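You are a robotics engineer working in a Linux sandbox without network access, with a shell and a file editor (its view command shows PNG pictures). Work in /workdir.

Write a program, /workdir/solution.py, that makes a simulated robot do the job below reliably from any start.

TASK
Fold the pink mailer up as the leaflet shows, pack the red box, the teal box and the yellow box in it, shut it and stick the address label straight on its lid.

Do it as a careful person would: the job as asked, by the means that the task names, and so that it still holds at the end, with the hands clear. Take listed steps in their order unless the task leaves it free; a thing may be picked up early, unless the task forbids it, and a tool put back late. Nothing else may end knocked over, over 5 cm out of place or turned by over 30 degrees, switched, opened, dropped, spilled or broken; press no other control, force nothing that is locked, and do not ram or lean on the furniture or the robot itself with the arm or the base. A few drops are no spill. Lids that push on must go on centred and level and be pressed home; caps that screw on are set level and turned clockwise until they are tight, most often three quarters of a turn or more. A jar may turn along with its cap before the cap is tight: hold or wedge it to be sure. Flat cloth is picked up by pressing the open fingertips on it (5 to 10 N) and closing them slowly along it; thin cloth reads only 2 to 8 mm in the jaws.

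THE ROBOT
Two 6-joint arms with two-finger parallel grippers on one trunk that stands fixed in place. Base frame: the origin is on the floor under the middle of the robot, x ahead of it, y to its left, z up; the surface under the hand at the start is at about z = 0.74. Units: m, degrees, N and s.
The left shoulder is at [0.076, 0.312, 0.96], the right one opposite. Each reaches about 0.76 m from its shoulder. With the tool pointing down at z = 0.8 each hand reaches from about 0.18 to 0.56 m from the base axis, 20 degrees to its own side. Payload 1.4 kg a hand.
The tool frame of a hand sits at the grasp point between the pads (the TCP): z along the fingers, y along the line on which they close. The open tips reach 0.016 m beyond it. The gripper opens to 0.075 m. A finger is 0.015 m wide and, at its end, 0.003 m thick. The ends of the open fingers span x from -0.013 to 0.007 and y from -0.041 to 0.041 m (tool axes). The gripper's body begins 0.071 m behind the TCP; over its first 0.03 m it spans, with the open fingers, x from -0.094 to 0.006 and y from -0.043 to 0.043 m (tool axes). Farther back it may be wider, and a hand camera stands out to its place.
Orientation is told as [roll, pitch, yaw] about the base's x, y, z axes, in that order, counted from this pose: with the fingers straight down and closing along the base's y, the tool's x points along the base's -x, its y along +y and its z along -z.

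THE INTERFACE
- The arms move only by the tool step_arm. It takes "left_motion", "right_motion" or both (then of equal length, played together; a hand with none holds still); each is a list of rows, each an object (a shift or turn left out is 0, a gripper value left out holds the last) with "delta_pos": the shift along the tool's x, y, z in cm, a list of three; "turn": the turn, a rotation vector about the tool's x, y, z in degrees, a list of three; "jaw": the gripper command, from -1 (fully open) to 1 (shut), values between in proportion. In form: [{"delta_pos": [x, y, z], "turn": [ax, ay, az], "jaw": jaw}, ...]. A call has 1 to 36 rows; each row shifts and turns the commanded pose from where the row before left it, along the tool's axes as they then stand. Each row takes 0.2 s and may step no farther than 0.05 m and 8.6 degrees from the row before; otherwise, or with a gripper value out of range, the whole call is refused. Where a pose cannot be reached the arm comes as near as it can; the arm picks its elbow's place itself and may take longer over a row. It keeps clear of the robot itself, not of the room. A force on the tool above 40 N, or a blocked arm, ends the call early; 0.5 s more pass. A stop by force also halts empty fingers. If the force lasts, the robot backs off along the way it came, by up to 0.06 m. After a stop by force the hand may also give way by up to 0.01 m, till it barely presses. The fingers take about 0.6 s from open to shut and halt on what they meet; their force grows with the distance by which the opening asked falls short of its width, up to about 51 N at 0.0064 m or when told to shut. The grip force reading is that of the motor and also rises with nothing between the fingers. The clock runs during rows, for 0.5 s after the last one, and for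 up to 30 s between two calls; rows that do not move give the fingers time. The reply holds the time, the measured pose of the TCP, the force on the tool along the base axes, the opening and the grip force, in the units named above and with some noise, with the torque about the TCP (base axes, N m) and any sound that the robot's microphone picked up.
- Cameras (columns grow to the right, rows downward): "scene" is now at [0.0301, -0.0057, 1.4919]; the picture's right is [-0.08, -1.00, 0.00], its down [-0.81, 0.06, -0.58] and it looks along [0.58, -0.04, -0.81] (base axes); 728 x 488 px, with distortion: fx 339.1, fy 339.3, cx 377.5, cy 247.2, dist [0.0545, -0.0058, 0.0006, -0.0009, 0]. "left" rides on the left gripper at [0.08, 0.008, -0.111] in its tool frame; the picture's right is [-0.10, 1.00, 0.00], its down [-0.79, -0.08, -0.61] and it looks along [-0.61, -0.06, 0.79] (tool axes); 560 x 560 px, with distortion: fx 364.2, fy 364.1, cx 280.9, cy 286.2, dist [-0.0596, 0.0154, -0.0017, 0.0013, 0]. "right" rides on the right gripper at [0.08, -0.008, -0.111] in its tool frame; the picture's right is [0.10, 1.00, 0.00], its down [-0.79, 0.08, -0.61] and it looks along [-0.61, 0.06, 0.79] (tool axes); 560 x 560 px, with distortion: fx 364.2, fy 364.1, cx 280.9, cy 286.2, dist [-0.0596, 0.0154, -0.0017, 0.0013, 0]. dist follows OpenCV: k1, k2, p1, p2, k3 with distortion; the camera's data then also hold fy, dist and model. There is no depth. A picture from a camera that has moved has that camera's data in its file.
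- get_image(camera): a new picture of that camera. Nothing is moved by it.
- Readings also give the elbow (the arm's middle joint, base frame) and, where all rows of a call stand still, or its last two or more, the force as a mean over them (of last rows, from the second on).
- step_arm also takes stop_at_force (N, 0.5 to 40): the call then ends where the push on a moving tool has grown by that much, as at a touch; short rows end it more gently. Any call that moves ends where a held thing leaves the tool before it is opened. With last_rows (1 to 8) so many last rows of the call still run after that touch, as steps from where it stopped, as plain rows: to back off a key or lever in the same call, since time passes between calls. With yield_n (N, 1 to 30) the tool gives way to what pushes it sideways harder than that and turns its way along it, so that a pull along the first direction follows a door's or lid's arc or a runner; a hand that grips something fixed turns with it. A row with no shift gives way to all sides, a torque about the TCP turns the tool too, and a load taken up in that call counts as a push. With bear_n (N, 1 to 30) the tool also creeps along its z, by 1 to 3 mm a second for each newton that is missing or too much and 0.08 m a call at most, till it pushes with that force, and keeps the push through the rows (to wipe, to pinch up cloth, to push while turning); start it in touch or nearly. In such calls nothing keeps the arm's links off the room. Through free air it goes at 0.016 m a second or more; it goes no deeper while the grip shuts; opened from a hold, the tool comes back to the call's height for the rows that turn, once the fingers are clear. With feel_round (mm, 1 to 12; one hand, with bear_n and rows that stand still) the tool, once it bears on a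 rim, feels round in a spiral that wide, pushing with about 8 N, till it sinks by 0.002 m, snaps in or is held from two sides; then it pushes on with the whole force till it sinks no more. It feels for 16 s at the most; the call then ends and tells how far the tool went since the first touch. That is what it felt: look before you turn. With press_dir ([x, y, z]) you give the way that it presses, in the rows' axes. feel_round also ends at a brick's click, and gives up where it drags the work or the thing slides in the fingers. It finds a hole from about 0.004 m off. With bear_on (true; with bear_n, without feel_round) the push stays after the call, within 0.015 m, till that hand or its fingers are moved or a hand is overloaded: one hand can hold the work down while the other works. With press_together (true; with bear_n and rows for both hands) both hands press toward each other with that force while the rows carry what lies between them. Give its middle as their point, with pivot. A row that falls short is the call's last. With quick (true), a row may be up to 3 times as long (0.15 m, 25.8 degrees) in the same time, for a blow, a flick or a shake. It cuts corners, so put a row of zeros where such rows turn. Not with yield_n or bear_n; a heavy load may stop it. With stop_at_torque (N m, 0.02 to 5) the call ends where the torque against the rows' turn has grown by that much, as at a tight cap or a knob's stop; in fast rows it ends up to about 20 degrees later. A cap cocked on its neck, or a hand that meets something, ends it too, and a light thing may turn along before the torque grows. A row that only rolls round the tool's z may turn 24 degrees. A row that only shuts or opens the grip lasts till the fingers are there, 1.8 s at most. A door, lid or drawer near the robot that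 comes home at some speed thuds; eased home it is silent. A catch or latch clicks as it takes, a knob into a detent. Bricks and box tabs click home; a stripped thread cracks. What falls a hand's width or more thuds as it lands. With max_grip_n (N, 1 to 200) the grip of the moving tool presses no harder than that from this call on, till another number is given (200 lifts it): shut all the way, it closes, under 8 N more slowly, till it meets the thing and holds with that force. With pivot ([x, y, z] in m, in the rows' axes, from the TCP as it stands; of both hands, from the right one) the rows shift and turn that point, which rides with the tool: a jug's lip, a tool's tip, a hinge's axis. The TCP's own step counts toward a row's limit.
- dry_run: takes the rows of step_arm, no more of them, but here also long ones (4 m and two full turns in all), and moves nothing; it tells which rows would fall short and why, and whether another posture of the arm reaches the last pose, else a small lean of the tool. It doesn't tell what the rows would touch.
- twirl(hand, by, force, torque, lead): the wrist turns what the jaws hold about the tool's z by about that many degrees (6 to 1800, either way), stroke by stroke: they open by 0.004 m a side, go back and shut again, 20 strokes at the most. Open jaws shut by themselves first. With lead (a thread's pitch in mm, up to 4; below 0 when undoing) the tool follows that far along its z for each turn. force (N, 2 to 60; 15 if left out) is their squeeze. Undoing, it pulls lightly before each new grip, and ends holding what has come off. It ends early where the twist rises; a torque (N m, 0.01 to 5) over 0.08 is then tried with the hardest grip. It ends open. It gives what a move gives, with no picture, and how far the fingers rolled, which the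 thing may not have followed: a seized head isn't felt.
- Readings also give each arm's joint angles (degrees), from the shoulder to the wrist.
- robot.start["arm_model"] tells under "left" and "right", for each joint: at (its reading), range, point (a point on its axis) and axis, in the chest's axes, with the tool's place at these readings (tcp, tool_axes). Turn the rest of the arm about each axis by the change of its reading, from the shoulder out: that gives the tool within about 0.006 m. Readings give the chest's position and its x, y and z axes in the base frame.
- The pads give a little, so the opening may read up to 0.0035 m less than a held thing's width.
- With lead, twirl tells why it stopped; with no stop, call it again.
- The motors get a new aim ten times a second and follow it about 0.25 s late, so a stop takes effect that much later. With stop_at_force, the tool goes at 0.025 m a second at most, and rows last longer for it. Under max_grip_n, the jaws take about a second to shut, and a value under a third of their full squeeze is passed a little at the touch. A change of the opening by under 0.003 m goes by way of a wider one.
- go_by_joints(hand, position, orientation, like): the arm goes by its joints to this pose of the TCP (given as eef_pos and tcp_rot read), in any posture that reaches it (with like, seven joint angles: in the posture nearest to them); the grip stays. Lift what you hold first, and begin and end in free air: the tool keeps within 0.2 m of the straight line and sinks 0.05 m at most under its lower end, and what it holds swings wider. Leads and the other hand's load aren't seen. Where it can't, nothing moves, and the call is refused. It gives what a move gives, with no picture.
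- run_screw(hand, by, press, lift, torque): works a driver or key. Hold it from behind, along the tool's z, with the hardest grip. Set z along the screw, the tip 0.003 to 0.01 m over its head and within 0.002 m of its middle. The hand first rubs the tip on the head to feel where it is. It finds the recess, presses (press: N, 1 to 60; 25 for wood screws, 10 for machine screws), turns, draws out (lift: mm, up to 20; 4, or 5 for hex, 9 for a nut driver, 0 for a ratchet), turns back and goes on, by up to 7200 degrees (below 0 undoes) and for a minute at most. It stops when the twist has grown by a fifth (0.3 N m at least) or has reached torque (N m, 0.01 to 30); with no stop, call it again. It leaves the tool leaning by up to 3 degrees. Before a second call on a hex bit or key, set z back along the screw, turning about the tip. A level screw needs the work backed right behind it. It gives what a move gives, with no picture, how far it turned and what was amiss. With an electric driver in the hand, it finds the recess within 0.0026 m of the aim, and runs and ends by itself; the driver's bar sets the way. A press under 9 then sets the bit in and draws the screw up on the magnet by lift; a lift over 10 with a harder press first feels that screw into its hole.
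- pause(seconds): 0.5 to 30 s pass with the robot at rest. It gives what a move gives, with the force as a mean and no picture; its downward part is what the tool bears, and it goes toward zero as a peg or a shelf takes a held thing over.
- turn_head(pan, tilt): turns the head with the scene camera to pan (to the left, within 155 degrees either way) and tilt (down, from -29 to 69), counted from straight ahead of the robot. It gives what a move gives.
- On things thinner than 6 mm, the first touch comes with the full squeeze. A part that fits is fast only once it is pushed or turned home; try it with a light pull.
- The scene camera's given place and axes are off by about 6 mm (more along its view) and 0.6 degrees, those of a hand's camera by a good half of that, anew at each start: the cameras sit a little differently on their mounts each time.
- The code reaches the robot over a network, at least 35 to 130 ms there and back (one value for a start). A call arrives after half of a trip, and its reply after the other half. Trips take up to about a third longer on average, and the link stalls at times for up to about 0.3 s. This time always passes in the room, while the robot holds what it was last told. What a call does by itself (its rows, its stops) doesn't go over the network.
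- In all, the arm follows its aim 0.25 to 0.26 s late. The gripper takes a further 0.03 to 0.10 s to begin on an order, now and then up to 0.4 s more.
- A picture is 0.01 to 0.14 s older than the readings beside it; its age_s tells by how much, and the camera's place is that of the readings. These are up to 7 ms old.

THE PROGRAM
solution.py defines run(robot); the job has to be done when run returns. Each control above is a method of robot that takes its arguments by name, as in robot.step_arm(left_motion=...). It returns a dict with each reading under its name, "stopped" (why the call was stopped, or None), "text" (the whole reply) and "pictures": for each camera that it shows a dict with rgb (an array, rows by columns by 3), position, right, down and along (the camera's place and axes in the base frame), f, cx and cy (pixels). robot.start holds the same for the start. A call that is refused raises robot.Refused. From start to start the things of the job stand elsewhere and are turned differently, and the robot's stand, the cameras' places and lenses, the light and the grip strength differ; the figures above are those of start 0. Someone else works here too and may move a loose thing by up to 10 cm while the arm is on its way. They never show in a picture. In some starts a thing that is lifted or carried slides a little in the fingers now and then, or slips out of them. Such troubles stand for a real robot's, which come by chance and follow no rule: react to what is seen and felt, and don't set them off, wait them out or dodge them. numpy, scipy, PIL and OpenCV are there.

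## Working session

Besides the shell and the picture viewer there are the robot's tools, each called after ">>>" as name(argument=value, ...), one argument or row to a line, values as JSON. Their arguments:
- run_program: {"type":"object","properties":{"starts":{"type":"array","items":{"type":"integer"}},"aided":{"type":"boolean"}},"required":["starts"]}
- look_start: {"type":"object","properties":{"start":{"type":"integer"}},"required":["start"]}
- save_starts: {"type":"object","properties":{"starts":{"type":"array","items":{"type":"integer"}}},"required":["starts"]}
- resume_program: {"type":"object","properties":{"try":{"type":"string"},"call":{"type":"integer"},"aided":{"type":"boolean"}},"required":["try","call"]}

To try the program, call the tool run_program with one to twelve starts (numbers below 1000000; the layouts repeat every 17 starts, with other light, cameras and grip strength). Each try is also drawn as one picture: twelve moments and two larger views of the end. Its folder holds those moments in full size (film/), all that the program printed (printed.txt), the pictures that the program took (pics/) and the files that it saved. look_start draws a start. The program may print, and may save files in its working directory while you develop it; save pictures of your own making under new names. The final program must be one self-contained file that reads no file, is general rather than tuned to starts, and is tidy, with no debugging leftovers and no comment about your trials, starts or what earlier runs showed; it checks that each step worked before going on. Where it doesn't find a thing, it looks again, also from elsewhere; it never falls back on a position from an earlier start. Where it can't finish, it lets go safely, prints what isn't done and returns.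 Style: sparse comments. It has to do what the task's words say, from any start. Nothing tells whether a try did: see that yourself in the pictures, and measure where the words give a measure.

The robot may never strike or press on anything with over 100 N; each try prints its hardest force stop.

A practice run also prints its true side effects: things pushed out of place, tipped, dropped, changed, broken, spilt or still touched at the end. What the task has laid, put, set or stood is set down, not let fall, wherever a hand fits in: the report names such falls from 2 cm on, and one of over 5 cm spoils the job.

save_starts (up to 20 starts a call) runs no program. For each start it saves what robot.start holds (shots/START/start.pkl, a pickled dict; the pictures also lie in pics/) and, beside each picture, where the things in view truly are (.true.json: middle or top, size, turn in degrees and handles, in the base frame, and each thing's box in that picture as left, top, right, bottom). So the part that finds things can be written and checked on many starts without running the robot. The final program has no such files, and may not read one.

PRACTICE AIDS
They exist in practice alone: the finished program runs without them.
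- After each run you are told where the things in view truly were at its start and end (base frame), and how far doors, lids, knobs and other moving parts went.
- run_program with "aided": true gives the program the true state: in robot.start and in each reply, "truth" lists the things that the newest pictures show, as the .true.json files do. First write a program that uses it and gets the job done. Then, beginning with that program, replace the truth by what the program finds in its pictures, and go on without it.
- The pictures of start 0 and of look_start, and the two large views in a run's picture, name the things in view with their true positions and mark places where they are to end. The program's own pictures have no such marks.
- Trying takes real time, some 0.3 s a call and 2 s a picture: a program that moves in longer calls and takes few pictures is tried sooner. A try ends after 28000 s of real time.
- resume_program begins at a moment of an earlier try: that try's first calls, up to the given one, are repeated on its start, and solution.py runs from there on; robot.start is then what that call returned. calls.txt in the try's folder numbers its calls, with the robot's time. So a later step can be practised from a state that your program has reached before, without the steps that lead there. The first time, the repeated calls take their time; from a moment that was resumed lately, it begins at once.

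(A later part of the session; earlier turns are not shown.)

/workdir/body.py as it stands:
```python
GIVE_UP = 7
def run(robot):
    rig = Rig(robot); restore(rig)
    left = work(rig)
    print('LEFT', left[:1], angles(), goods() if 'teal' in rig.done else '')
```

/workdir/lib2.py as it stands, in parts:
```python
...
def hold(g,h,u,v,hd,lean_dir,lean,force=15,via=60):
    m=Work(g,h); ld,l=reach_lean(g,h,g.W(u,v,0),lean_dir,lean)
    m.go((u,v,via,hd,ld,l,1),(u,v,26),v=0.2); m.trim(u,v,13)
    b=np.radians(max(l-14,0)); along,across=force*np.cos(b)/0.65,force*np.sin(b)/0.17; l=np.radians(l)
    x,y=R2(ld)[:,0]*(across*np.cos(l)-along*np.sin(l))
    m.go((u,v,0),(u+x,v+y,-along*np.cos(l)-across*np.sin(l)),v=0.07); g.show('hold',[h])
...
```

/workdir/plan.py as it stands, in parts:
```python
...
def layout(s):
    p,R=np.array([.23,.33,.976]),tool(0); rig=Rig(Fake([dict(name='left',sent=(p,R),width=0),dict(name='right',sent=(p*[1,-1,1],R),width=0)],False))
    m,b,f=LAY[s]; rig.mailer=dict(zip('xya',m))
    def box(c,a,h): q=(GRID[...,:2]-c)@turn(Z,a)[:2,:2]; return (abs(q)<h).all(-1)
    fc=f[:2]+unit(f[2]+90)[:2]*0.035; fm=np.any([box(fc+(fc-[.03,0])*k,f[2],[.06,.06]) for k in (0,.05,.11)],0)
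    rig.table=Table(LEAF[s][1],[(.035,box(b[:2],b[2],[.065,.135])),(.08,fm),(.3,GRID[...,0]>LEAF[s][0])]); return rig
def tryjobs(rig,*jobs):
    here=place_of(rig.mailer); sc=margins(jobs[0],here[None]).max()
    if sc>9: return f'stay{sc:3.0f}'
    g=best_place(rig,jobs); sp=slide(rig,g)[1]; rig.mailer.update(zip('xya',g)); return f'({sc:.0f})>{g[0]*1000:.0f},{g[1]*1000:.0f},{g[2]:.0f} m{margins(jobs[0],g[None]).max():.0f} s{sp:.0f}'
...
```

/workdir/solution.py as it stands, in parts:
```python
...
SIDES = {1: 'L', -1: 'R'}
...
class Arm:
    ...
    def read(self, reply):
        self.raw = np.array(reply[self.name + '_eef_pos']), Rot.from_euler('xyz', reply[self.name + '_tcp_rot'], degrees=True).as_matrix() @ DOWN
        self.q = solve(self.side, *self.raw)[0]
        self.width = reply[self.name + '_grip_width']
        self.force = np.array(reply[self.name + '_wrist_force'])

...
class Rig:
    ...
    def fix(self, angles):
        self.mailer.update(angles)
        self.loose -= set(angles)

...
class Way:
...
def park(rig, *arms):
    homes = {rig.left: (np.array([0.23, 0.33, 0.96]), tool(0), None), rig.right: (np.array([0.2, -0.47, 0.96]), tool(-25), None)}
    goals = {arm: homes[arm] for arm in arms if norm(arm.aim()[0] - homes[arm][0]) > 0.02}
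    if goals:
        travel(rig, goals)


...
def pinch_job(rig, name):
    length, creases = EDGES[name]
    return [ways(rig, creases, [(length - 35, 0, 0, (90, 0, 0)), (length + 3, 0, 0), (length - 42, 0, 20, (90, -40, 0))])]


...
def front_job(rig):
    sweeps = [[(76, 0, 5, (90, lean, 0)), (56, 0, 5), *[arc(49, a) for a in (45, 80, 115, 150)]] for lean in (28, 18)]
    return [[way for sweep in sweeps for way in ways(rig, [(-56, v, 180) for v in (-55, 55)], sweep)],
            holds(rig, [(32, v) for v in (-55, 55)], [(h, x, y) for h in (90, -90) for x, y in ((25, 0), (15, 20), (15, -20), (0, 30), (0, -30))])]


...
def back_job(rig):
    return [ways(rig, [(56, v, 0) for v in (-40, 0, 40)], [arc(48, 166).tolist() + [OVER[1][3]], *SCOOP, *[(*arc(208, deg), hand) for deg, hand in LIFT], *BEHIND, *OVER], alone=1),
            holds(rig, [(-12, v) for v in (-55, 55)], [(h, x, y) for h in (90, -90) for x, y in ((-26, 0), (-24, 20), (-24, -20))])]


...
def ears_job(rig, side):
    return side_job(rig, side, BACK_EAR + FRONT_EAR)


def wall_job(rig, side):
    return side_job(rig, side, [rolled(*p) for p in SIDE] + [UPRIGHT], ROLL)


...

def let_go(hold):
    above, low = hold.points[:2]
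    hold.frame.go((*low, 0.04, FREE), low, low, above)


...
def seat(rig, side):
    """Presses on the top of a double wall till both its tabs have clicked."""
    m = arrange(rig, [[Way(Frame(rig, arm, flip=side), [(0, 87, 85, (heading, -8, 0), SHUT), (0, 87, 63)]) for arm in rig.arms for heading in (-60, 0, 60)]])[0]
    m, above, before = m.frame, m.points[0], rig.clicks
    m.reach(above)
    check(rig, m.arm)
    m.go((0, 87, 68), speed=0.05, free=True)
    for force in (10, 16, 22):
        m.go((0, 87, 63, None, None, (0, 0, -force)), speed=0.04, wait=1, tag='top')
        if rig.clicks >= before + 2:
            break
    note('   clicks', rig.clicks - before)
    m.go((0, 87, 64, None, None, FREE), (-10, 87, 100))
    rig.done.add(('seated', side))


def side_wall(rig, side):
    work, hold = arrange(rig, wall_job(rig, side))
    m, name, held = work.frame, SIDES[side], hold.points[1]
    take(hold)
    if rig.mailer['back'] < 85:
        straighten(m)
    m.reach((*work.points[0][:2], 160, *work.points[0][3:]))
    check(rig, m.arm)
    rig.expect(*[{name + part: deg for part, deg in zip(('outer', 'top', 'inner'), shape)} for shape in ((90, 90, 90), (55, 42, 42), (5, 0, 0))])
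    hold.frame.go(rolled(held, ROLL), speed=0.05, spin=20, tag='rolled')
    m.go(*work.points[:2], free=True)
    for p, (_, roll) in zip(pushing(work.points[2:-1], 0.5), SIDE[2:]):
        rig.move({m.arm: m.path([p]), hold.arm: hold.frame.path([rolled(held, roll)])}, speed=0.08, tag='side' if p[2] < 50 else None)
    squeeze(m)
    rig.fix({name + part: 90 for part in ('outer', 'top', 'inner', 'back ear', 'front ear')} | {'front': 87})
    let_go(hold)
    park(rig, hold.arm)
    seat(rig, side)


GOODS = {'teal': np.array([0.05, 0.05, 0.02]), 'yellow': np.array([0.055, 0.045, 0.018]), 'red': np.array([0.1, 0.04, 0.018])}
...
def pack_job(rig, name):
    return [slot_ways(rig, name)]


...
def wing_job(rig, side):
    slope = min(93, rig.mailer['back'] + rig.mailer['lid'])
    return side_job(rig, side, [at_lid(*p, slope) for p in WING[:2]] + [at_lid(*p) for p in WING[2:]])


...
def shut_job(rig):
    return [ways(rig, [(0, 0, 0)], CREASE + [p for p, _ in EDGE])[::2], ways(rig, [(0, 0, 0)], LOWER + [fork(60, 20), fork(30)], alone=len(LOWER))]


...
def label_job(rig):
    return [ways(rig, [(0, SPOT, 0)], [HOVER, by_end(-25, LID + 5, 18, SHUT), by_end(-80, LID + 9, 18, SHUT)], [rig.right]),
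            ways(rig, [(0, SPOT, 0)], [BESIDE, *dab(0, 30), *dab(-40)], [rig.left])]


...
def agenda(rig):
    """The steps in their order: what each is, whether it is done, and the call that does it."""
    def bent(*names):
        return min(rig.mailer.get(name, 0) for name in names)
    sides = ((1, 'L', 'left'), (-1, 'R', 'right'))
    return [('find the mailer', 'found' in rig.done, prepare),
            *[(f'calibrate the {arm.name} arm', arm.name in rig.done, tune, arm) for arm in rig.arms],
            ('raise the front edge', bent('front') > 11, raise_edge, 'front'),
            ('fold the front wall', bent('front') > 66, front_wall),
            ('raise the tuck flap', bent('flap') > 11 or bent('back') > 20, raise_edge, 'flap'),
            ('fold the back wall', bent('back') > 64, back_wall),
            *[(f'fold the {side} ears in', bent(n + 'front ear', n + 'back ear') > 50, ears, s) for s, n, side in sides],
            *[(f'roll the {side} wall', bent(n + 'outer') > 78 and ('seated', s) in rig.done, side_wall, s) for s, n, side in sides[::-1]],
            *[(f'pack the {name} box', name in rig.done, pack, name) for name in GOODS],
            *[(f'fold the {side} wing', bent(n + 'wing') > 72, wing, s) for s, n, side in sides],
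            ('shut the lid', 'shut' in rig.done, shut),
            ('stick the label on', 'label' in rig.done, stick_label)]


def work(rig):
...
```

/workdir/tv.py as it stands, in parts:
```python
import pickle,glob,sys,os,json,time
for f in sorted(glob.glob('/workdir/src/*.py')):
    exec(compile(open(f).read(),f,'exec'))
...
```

```bash
cd /workdir; cat > lint.py <<'E'
import ast,builtins,sys,symtable
src=open(sys.argv[1] if len(sys.argv)>1 else 'solution.py').read(); top=symtable.symtable(src,'s','exec')
defined={s.get_name() for s in top.get_symbols() if s.is_assigned() or s.is_imported() or s.is_namespace()}; used=set()
def walk(t):
    for s in t.get_symbols():
        if s.is_referenced() and (s.is_global() or t is top):
            used.add(s.get_name())
            if s.get_name() not in defined and not hasattr(builtins,s.get_name()): print('undefined',s.get_name(),'in',t.get_name())
    for c in t.get_children(): walk(c)
walk(top); print('unused',sorted(defined-used-{'run'}))
names=[n.name for n in ast.parse(src).body if hasattr(n,'name')]+[t.id for n in ast.parse(src).body if isinstance(n,ast.Assign) for g in n.targets for t in ast.walk(g) if isinstance(t,ast.Name)]
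print('twice',{n for n in names if names.count(n)>1})
E
sed -i 's|python3 -m pyflakes solution.py 2>/dev/null . head; python3 -c "import ast;ast.parse(open(.solution.py.).read())"|python3 lint.py|' mk
cat > ed.py <<'E'
def sub(path, a, b, new):
    s=open(path).read(); i=s.index(a); j=s.index(b, i) if b else len(s); open(path,'w').write(s[:i]+new+s[j:])
def rep(path, a, b):
    s=open(path).read(); assert s.count(a)==1, (path, a, s.count(a)); open(path,'w').write(s.replace(a,b))
A,B,C,D,E,F,G,H,I,J,K,L,M=sorted(__import__('glob').glob('/workdir/src/*.py'))
E
python3 - <<'E'
from ed import *
rep(I,"""    rig.fix({name + part: 90 for part in ('outer', 'top', 'inner', 'back ear', 'front ear')} | {'front': 87})
    let_go(hold)
    park(rig, hold.arm)
    seat(rig, side)
""","    let_go(hold)\n")
rep(I,"""clicked.\"\"\"
""","""clicked.\"\"\"
    rig.fix({SIDES[side] + part: 90 for part in ('outer', 'top', 'inner', 'back ear', 'front ear')} | {'front': 87})
""")
rep(I,"    m, name, held = work.frame, SIDES[side], hold.points[1]\n","    m, name, held = work.frame, SIDES[side], hold.points[1]\n    rig.done.discard(('seated', side))\n")
rep(M,"""            *[(f'roll the {side} wall', bent(n + 'outer') > 78 and ('seated', s) in rig.done, side_wall, s) for s, n, side in sides[::-1]],
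""","""            *[step for s, n, side in sides[::-1] for step in (
                (f'roll the {side} wall', bent(n + 'outer') > 75, side_wall, s), (f'lock the {side} wall', ('seated', s) in rig.done, seat, s))],
""")
E
./mk
cat > t.py <<'E'
exec(open('/workdir/plan.py').read())
for s in range(17):
    rig=layout(s); t=time.time(); out=[]
    out.append(tryjobs(rig,front_job(rig),pinch_job(rig,'front'))); rig.mailer['front']=80
    out.append(tryjobs(rig,back_job(rig),pinch_job(rig,'flap'))); rig.mailer.update(back=80,lid=-3)
    for j in ((ears_job(rig,1),wall_job(rig,1)),(ears_job(rig,-1),wall_job(rig,-1)),(wall_job(rig,-1),),(wall_job(rig,1),)): out.append(tryjobs(rig,*j))
    rig.mailer.update({n+p:90 for n in 'LR' for p in ('outer','top','inner','front ear','back ear')})
    for j in ([pack_job(rig,n) for n in GOODS],[pack_job(rig,'red')],(wing_job(rig,1),wing_job(rig,-1)),(wing_job(rig,-1),),(shut_job(rig),label_job(rig)),(label_job(rig),)): out.append(tryjobs(rig,*j))
    print(s,' | '.join(out),round(time.time()-t),flush=True)
E
sed -i "s/(.035,box/(.035,0,box/; s/(.08,fm)/(.08,.024,fm)/; s/(.3,GRID/(.3,0,GRID/; s/if sc>9: return f'stay{sc:3.0f}'/if sc>7: return f'{sc:.0f}'/" plan.py; python3 t.py
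```

```text
undefined STATE in restore
unused ['LABEL', 'inner_finger', 'on_lid', 'sys']
twice {'Rig'}
06:48:55
0 20 | (-99)>440,60,-70 m6 s12 | (-99)>425,-80,0 m15 s12 | (-10)>470,-20,-10 m4 s12 | 8 | (5)>470,-60,0 m14 s12 | 36 | 11 | (-42)>365,0,0 m15 s12 | 14 | (-99)>395,0,-80 m12 s12 | (-176)>410,100,70 m10 s12 4
1 8 | (-99)>425,-60,-90 m14 s12 | (-99)>410,-120,0 m15 s12 | (-0)>440,-100,-20 m15 s12 | 12 | (5)>440,-140,-10 m14 s12 | (4)>395,-120,-10 m44 s12 | 20 | (-35)>335,-100,-10 m16 s12 | 13 | (-76)>335,-60,-80 m12 s12 | (-176)>425,40,70 m7 s12 5
2 (-10)>410,20,-110 m14 s12 | (-8)>410,100,-70 m1 s12 | (-99)>425,-40,10 m15 s12 | (-44)>470,20,-10 m9 s12 | 12 | (7)>470,0,10 m13 s12 | 62 | 40 | 16 | (-99)>470,0,-10 m14 s12 | (-99)>425,20,-80 m12 s12 | (-176)>410,100,70 m10 s12 4
3 (-20)>395,-220,40 m16 s12 | (-99)>455,-80,-90 m8 s4 | (-99)>395,-220,0 m9 s11 | (-20)>350,-240,0 m-0 s12 | (2)>365,-240,-10 m8 s12 | (6)>395,-200,-20 m14 s12 | (-13)>365,-140,-20 m34 s12 | 12 | (-74)>320,-120,-10 m15 s12 | 10 | (-58)>335,-100,70 m12 s12 | (-7)>335,-140,100 m2 s12 4
4 (-5)>395,-60,30 m17 s8 | (-99)>395,-120,70 m4 s8 | (-58)>425,-60,0 m12 s12 | (-7)>470,-40,-10 m2 s12 | 10 | (4)>455,-60,0 m13 s12 | 45 | 24 | (-27)>365,0,0 m15 s12 | 14 | (-99)>335,-20,70 m12 s12 | (-15)>365,120,80 m11 s12 4
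5 15 | (-99)>425,-100,-120 m13 s12 | (-99)>395,-180,0 m13 s12 | (-3)>395,-140,0 m-0 s12 | 8 | 8 | 14 | 20 | 28 | (-31)>395,-140,-20 m14 s12 | (-99)>365,-120,-90 m12 s12 | (-187)>335,-40,110 m5 s12 3
6 (-16)>380,-160,-40 m17 s12 | (-99)>425,-20,-90 m14 s12 | (-99)>395,-180,0 m13 s12 | (-3)>365,80,0 m8 s8 | 10 | (2)>365,-140,-10 m13 s6 | 34 | 27 | (-8)>335,-100,-10 m16 s12 | 13 | (-76)>335,-60,-80 m12 s12 | (-176)>335,-40,110 m5 s12 4
7 (-11)>380,-220,-40 m15 s12 | (-99)>425,-100,-90 m15 s12 | (-99)>395,-200,0 m12 s12 | (-11)>470,-180,-20 m10 s12 | 10 | (-18)>395,-200,-20 m14 s12 | (-13)>365,-140,-20 m34 s12 | 12 | (-74)>335,-100,-10 m16 s12 | 13 | (-76)>335,-100,70 m12 s12 | (-7)>335,-40,110 m5 s12 4
8 12 | (-99)>410,-140,-110 m16 s12 | (-99)>410,-160,0 m15 s12 | (-9)>440,-120,-40 m7 s12 | (-7)>470,-140,-20 m14 s12 | (5)>470,-140,-10 m15 s12 | (-14)>410,-100,-10 m53 s12 | 21 | (-48)>350,-20,0 m17 s12 | 13 | (-99)>395,-20,80 m12 s12 | (-15)>410,0,70 m3 s12 4
9 (-12)>380,-160,-40 m17 s12 | (-99)>410,20,-70 m15 s12 | (-99)>455,-40,10 m14 s12 | (-74)>470,-80,-20 m20 s12 | 12 | 7 | 41 | (-30)>425,-60,-20 m17 s12 | (-99)>335,-100,-10 m16 s12 | 13 | (-76)>335,-60,-80 m12 s12 | (-176)>425,40,70 m7 s12 5
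10 22 | (-99)>395,-60,70 m4 s0 | (-61)>425,0,10 m8 s11 | (-42)>380,40,10 m-0 s12 | (-0)>410,0,-10 m10 s12 | (4)>425,20,10 m12 s12 | 61 | 48 | 17 | (-62)>395,40,0 m14 s12 | (-99)>350,60,80 m12 s12 | (3)>365,120,80 m11 s12 4
11 8 | (-99)>410,60,-70 m18 s12 | (-99)>425,-80,0 m15 s12 | (-4)>470,-20,-10 m13 s12 | 14 | (5)>470,-60,0 m14 s12 | 36 | 11 | (-42)>365,0,0 m15 s12 | 14 | (-99)>365,0,-80 m12 s12 | (-176)>365,120,80 m11 s12 4
12 (-3)>380,-140,-50 m15 s8 | (-65)>410,-80,-90 m14 s12 | (-99)>380,-160,0 m9 s12 | (-0)>455,-120,-30 m15 s9 | (-2)>410,-160,-30 m8 s12 | 7 | 23 | (-49)>350,-120,-30 m18 s12 | (-99)>335,-100,-10 m15 s12 | 13 | (-76)>335,-100,-90 m12 s12 | (-187)>335,-40,110 m5 s12 4
13 (-1)>395,-180,40 m17 s12 | (-99)>425,-80,-90 m16 s12 | (-99)>410,-160,0 m15 s12 | (-9)>470,-140,-20 m14 s12 | 8 | (5)>455,-160,-10 m15 s12 | (-21)>395,-120,-10 m44 s12 | 20 | (-35)>335,-100,-10 m16 s12 | 13 | (-76)>335,-100,-90 m12 s12 | (-187)>335,-40,110 m5 s12 4
14 (-8)>380,-180,-40 m17 s12 | (-99)>410,20,-70 m15 s12 | (-99)>410,-120,0 m15 s12 | (-0)>455,-120,-20 m14 s12 | 14 | (5)>455,-140,-10 m15 s12 | (-5)>410,-100,-10 m53 s12 | 21 | (-48)>335,-100,-10 m16 s12 | 13 | (-76)>335,-60,-80 m12 s12 | (-176)>335,-40,110 m5 s12 5
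15 (-1)>395,-100,-30 m14 s12 | (-99)>425,-40,-90 m15 s12 | (-99)>410,-120,0 m15 s12 | (-0)>470,-100,-20 m18 s12 | 13 | (6)>470,-140,-10 m15 s12 | (-14)>410,-100,-10 m53 s12 | 21 | (-48)>335,-100,-10 m16 s12 | 13 | (-76)>335,-60,-80 m12 s12 | (-176)>410,100,70 m10 s12 6
16 11 | (-99)>410,0,-80 m14 s12 | (-99)>410,-140,0 m15 s12 | (-2)>470,-120,-20 m1 s12 | 10 | (5)>440,-140,-10 m14 s12 | (4)>395,-120,-10 m44 s12 | 20 | (-35)>335,-100,-10 m16 s12 | 13 | (-76)>335,-60,-80 m12 s12 | (-176)>335,-40,110 m5 s12 4
```

```bash
cd /workdir && wc -l src/*.py body.py dbg.py plan.py t.py && cat mk && cat src/a_kin.py src/b_model.py
```

```text
  171 src/a_kin.py
   82 src/b_model.py
  174 src/c_vis.py
  191 src/d_rig.py
   75 src/e_cal.py
  208 src/f_plan.py
  151 src/g_move.py
  136 src/h_fold.py
  127 src/i_side.py
  197 src/j_pack.py
   95 src/k_shut.py
  115 src/l_label.py
   58 src/m_run.py
    5 body.py
   66 dbg.py
   21 plan.py
    9 t.py
 1881 total
#!/bin/sh
cd /workdir; cat src/*.py dbg.py body.py > solution.py
if [ -n "$1" ]; then python3 - "$1" <<'P'
import glob,pickle,sys
d=glob.glob(f'runs/{sys.argv[1]}*/state.pkl')[0]; raw=open(d,'rb').read(); open('solution.py','a').write(f'STATE={raw!r}\n')
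calls=[l.split() for l in open(d.replace('state.pkl','calls.txt'))]
print(d.split('/')[1], {pickle.loads(v)[0]: max([int(c[0]) for c in calls if float(c[1])<t+0.05 and c[3]!='get_image'] or [0]) for t,v in pickle.loads(raw).items()})
P
fi; python3 lint.py; date +%T
import re
from collections import Counter
from contextlib import suppress
from itertools import product, zip_longest

import cv2
import numpy as np
from scipy.optimize import least_squares
from scipy.spatial import cKDTree
from scipy.spatial.transform import Rotation as Rot

TABLE = 0.74
X, Y, Z = np.eye(3)
DOWN = np.diag([-1.0, 1.0, -1.0])
TIP = np.array([0.0, 0.0, 0.016])
WRIST = np.array([0.044, 0.0, 0.1662])
UPPER, FORE, KNEE, LINK = 0.264, np.hypot(0.245, 0.06), np.arctan2(0.06, 0.245), 0.0741
LOW = np.array([-148, -88, 2, -88, 2, -118.0])
HIGH = np.array([173, 118, 175, 88, 178, 118.0])
STIFF = np.array([80, 80, 80, 10, 10, 10.0])
LAG = np.array([0.23, 0.85, 0.6, 0.52, 0.53, 0.47])
# errors of an arm: joint zeros, shift, sag, tilt of its foot, shift and turn of its camera
ARM_ERROR = np.array([2.5] * 6 + [0.02] * 3 + [0.6] * 3 + [0.6] * 2 + [0.004] * 3 + [0.4] * 3)


class Trouble(Exception):
    pass


class Stop(Trouble):
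    pass


def turn(axis, deg=1.0):
    return cv2.Rodrigues(np.array(axis, float) * np.radians(deg))[0]


def turn_of(R):
    return Rot.from_matrix(R).as_rotvec(degrees=True)


def unit(deg):
    a = np.radians(deg)
    return np.stack([np.cos(a), np.sin(a), 0 * a], -1)


def bearing(v):
    return np.degrees(np.arctan2(v[..., 1], v[..., 0]))


def dot(a, b):
    return (a * b).sum(-1)


def wrap(deg):
    return (deg + 180) % 360 - 180


def norm(v):
    return np.linalg.norm(v, axis=-1)


def tool(heading, lean_x=0.0, lean_y=0.0, nod=0.0):
    """Fingers down, heel towards `heading`; the wrist leans towards x and y, and by `nod` to the camera's side."""
    return turn([-lean_y, lean_x, 0]) @ turn(Z, heading) @ DOWN @ turn(Y, -nod)


def shoulder(side):
    return np.array([0.06, 0.3 * side, 0.96])


def chain(side, q):
    """Pose of the TCP and the places of the joints (side: 1 left, -1 right)."""
    a, b, c, d, e, f = np.radians(q)
    u = unit(-side * q[0])
    n = np.array([-u[1], u[0], 0.0])
    fore = b + c - np.pi / 2
    pitch = fore + d
    joints = [shoulder(side) + 0.02 * u]
    for length, slope in ((UPPER, b - np.pi / 2), (FORE, fore - KNEE), (LINK, pitch)):
        joints.append(joints[-1] + length * (np.cos(slope) * u - np.sin(slope) * Z))
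    back = -np.sin(pitch) * u - np.cos(pitch) * Z
    z = np.sin(e) * (np.cos(pitch) * u - np.sin(pitch) * Z) - side * np.cos(e) * n
    x = np.cos(f) * back - side * np.sin(f) * np.cross(z, back)
    R = np.array([x, np.cross(z, x), z]).T
    return joints[3] + R @ WRIST, R, np.array(joints)


def solve(side, p, R):
    """Joint angles for poses of the TCP, and the mm by which the arm could stretch farther."""
    w = p - R @ WRIST - shoulder(side)
    a = bearing(w)
    u = unit(a)
    x, z = R[..., 0], R[..., 2]
    swing = np.arcsin(np.clip(dot(z, unit(a + 90)), -1, 1))
    pitch = np.arctan2(-z[..., 2], dot(z, u))
    r, h = dot(w, u) - 0.02 - LINK * np.cos(pitch), w[..., 2] + LINK * np.sin(pitch)
    d = np.hypot(r, h)
    b = np.pi / 2 - np.arctan2(h, r) - np.arccos(np.clip((UPPER ** 2 + d * d - FORE ** 2) / (2 * UPPER * d), -1, 1))
    fore = KNEE - np.arctan2(h - UPPER * np.cos(b), r - UPPER * np.sin(b))
    back = -np.sin(pitch)[..., None] * u - np.cos(pitch)[..., None] * Z
    roll = np.arctan2(dot(x, np.cross(z, back)), dot(x, back))
    q = np.stack([np.radians(-side * a), b, np.pi / 2 + fore - b, pitch - fore, np.pi / 2 + side * swing, -side * roll], -1)
    return np.degrees(q), (UPPER + FORE - 0.012 - d) * 1000


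def sag(side, q, error):
    joints = chain(side, q)[2]
    return error[:6] + np.r_[0, error[9:12] * ((joints[3] - joints[:3]) @ unit(-side * q[0])) / 0.3, 0, 0]


def true_pose(side, q, error):
    p, R, _ = chain(side, q + sag(side, q, error))
    tilt = turn([*error[12:14], 0])
    return shoulder(side) + tilt @ (p - shoulder(side)) + error[6:9], tilt @ R


def true_joints(side, p, R, error):
    tilt = turn([*error[12:14], 0]).T
    q = solve(side, shoulder(side) + tilt @ (p - error[6:9] - shoulder(side)), tilt @ R)[0]
    return q - sag(side, q, error)


def corners(xs, ys, zs):
    return np.array([[x, y, z] for x in xs for y in ys for z in zs], float)


def rod(a, b, r):
    return np.vstack([p + r * np.vstack([np.eye(3), -np.eye(3), corners(*[(-0.58, 0.58)] * 3)]) for p in (a, b)])


def hand_parts(width):
    """Convex pieces in the tool frame: finger ends, finger roots, body, then motor and camera."""
    profile = [(0.0, 0.007, 0.0025), (0.026, 0.028, 0.006), (0.045, 0.052, 0.014), (0.064, 0.094, 0.022), (0.087, 0.094, 0.022)]
    parts = [np.vstack([corners((-x, 0.007), (s * width / 2, s * (width / 2 + t)), (0.016 - h,)) for h, x, t in piece])
             for piece in (profile[:2], profile[1:3], profile[2:]) for s in (1, -1)]
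    return parts + [corners((-0.094, 0.006), (-0.043, 0.043), (-0.071, -0.101)),
                    rod([-0.044, 0, -0.11], [-0.044, 0, -0.17], 0.032),
                    rod([0.087, 0, -0.12], [0.087, 0, -0.122], 0.02), rod([0.08, 0, -0.125], [-0.02, 0, -0.125], 0.007)]


# balls that fill an arm, in mm: three along the forearm, three at the wrist, then the hand from its motor to its tip
LIMB = np.array([(-165, 45, 45), (-91, 29, 43), (-19, 8, 47), (-61, 5, 49), (-3, 1, 36), (-2, 63, 39)]) / 1000
HAND = np.array([(-43, 0, -171, 34), (-43, 0, -135, 28), (90, 0, -136, 18), (30, 0, -140, 12), (-75, 0, -98, 24), (-12, 0, -100, 24), (-82, 50, -75, 15),
                 (-82, -50, -75, 15), (-30, 35, -80, 18), (-30, -35, -80, 18), (-22, 0, -48, 30), (-10, 0, -26, 19), (-2, 0, -6, 8)]) / 1000
RADII = np.r_[LIMB[:, 2], HAND[:, 3]]


def balls(side, tips, axes):
    q = np.radians(solve(side, tips - axes @ TIP, axes)[0])
    u = unit(-side * np.degrees(q[..., :1]))
    fore = q[..., 1:2] + q[..., 2:3] - np.pi / 2
    slope = np.repeat(np.concatenate([fore - KNEE, fore + q[..., 3:4]], -1), 3, -1)[..., None]
    along, across = np.cos(slope) * u - np.sin(slope) * Z, np.sin(slope) * u + np.cos(slope) * Z
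    ends = (tips - axes @ (TIP + WRIST))[..., None, :] - along[..., 3:4, :] * np.repeat([LINK, 0], 3)[:, None]
    return np.concatenate([ends + along * LIMB[:, :1] + across * LIMB[:, 1:2], HAND[:, :3] @ np.swapaxes(axes, -1, -2) + tips[..., None, :]], -2)


def off_trunk(C):
    """The least gap between an arm's balls and the platform or the arms' feet."""
    x, y, z = np.moveaxis(C, -1, 0)
    platform = np.hypot(np.maximum(x - 0.165, 0), np.maximum(z - 0.862, 0))
    foot = norm(np.maximum(np.stack([x - 0.105, abs(abs(y) - 0.3) - 0.053, z - 1.005], -1), 0))
    return (np.minimum(platform, foot) - RADII).min(-1)


def between(A, B, count=None):
    """The least gap between the balls of the two arms."""
    A, B, r = A[..., :count, :], B[..., :count, :], RADII[:count]
    squares = dot(A, A)[..., None] + dot(B, B)[..., None, :] - 2 * A @ np.swapaxes(B, -1, -2)
    return (np.sqrt(abs(squares)) - r - r[:, None]).min((-1, -2))


def rect(u0, u1, v0, v1):
    return [(u0, v0), (u1, v0), (u1, v1), (u0, v1)]


def mirrored(half):
    return half + [(u, -v) for u, v in half[::-1]]


def blank():
    """name: parent, a point of the crease, its direction, outline; mm, u towards the lid, v to the left."""
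    panels = {
        'base': (None, (0, 0), (0, 1), rect(-56, 56, -90.7, 90.7)),
        'front': ('base', (-56, 0), (0, 1), mirrored([(-56, 88.5), (-117.5, 88.5), (-117.5, 10), (-110, 7), (-107, 1)])),
        'back': ('base', (56, 0), (0, -1), rect(56, 118, -88.5, 88.5)),
        'lid': ('back', (118, 0), (0, -1), rect(118, 227.3, -82.7, 82.7)),
        'flap': ('lid', (227.3, 0), (0, -1), mirrored([(227.3, 78), (265, 78), (274, 75.5), (281, 69), (283.5, 60)]))}
    ear = [(57.5, 88.5), (115.5, 88.5), (115.5, 108), (111, 120), (100, 138.6), (57.5, 138.6)]
    wing = [(120, 82.7), (222, 82.7), (203, 136), (165, 136), (149, 126), (136, 113.5), (124.5, 99)]
    for n, s in (('L', 1), ('R', -1)):
        for name, parent, v, shape in (
                ('front ear', 'front', 88.5, [(-u, v) for u, v in ear]), ('back ear', 'back', 88.5, ear),
                ('outer', 'base', 90.7, rect(-57, 57, 90.7, 152.3)), ('top', n + 'outer', 152.3, rect(-54, 54, 152.3, 157)),
                ('inner', n + 'top', 157, [(-53.6, 157), (53.6, 157), (50.8, 217), (-50.8, 217)]), ('wing', 'lid', 82.7, wing)):
            panels[n + name] = (parent, (0, s * v), (s, 0), [(u, s * w) for u, w in shape])
    return panels


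PANELS = blank()
NAMES = list(PANELS)
HOME = {'x': 0, 'y': 0, 'a': 0}
SIDES = {1: 'L', -1: 'R'}


def rim_samples():
    out = []
    for i, (_, _, _, shape) in enumerate(PANELS.values()):
        shape = np.array(shape, float)
        for a, b in zip(shape, np.roll(shape, -1, 0)):
            n = int(norm(b - a) / 5)
            out += [[i, *(a + (b - a) * (k + 0.5) / n), 0, *((b - a) / norm(b - a)), 0] for k in range(n)]
    out = np.array(out)
    return out[:, 0].astype(int), out[:, 1:4] / 1000, out[:, 4:]


RIM_PANEL, RIM, RIM_DIR = rim_samples()


def frames(state):
    """Pose of each panel; state holds x, y, a (the way to the lid) and the angles of the creases."""
    out = {'base': (turn(Z, state['a']), np.array([state['x'], state['y'], TABLE + 0.0008]))}
    for name in NAMES[1:]:
        parent, at, axis, _ = PANELS[name]
        R, t = out[parent]
        if state.get(name):
            Q, at = turn([*axis, 0], state[name]), np.array([*at, 0]) / 1000
            R, t = R @ Q, t + R @ (at - Q @ at)
        out[name] = (R, t)
    return out


def outlines(state):
    return [np.array(PANELS[name][3]) / 1000 @ R[:, :2].T + t for name, (R, t) in frames(state).items()]


def spot(state, name, u, v):
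    """Where a point of a panel is, in mm from the middle of the base."""
    R, t = frames({**state, **HOME})[name]
    return R @ [u, v, 0] + (t - TABLE * Z) * 1000


def rim(state):
    R, t = (np.array(x)[RIM_PANEL] for x in zip(*frames(state).values()))
    return np.einsum('nij,nj->ni', R, RIM) + t, np.einsum('nij,nj->ni', R, RIM_DIR)


def surface(state):
    """Points all over the panels."""
    k = np.linspace(0, 1, 6)[:, None, None]
    P = rim(state)[0]
    return np.vstack([(P[RIM_PANEL == i][::2] * k + P[RIM_PANEL == i].mean(0) * (1 - k)).reshape(-1, 3) for i in range(len(NAMES))])
```

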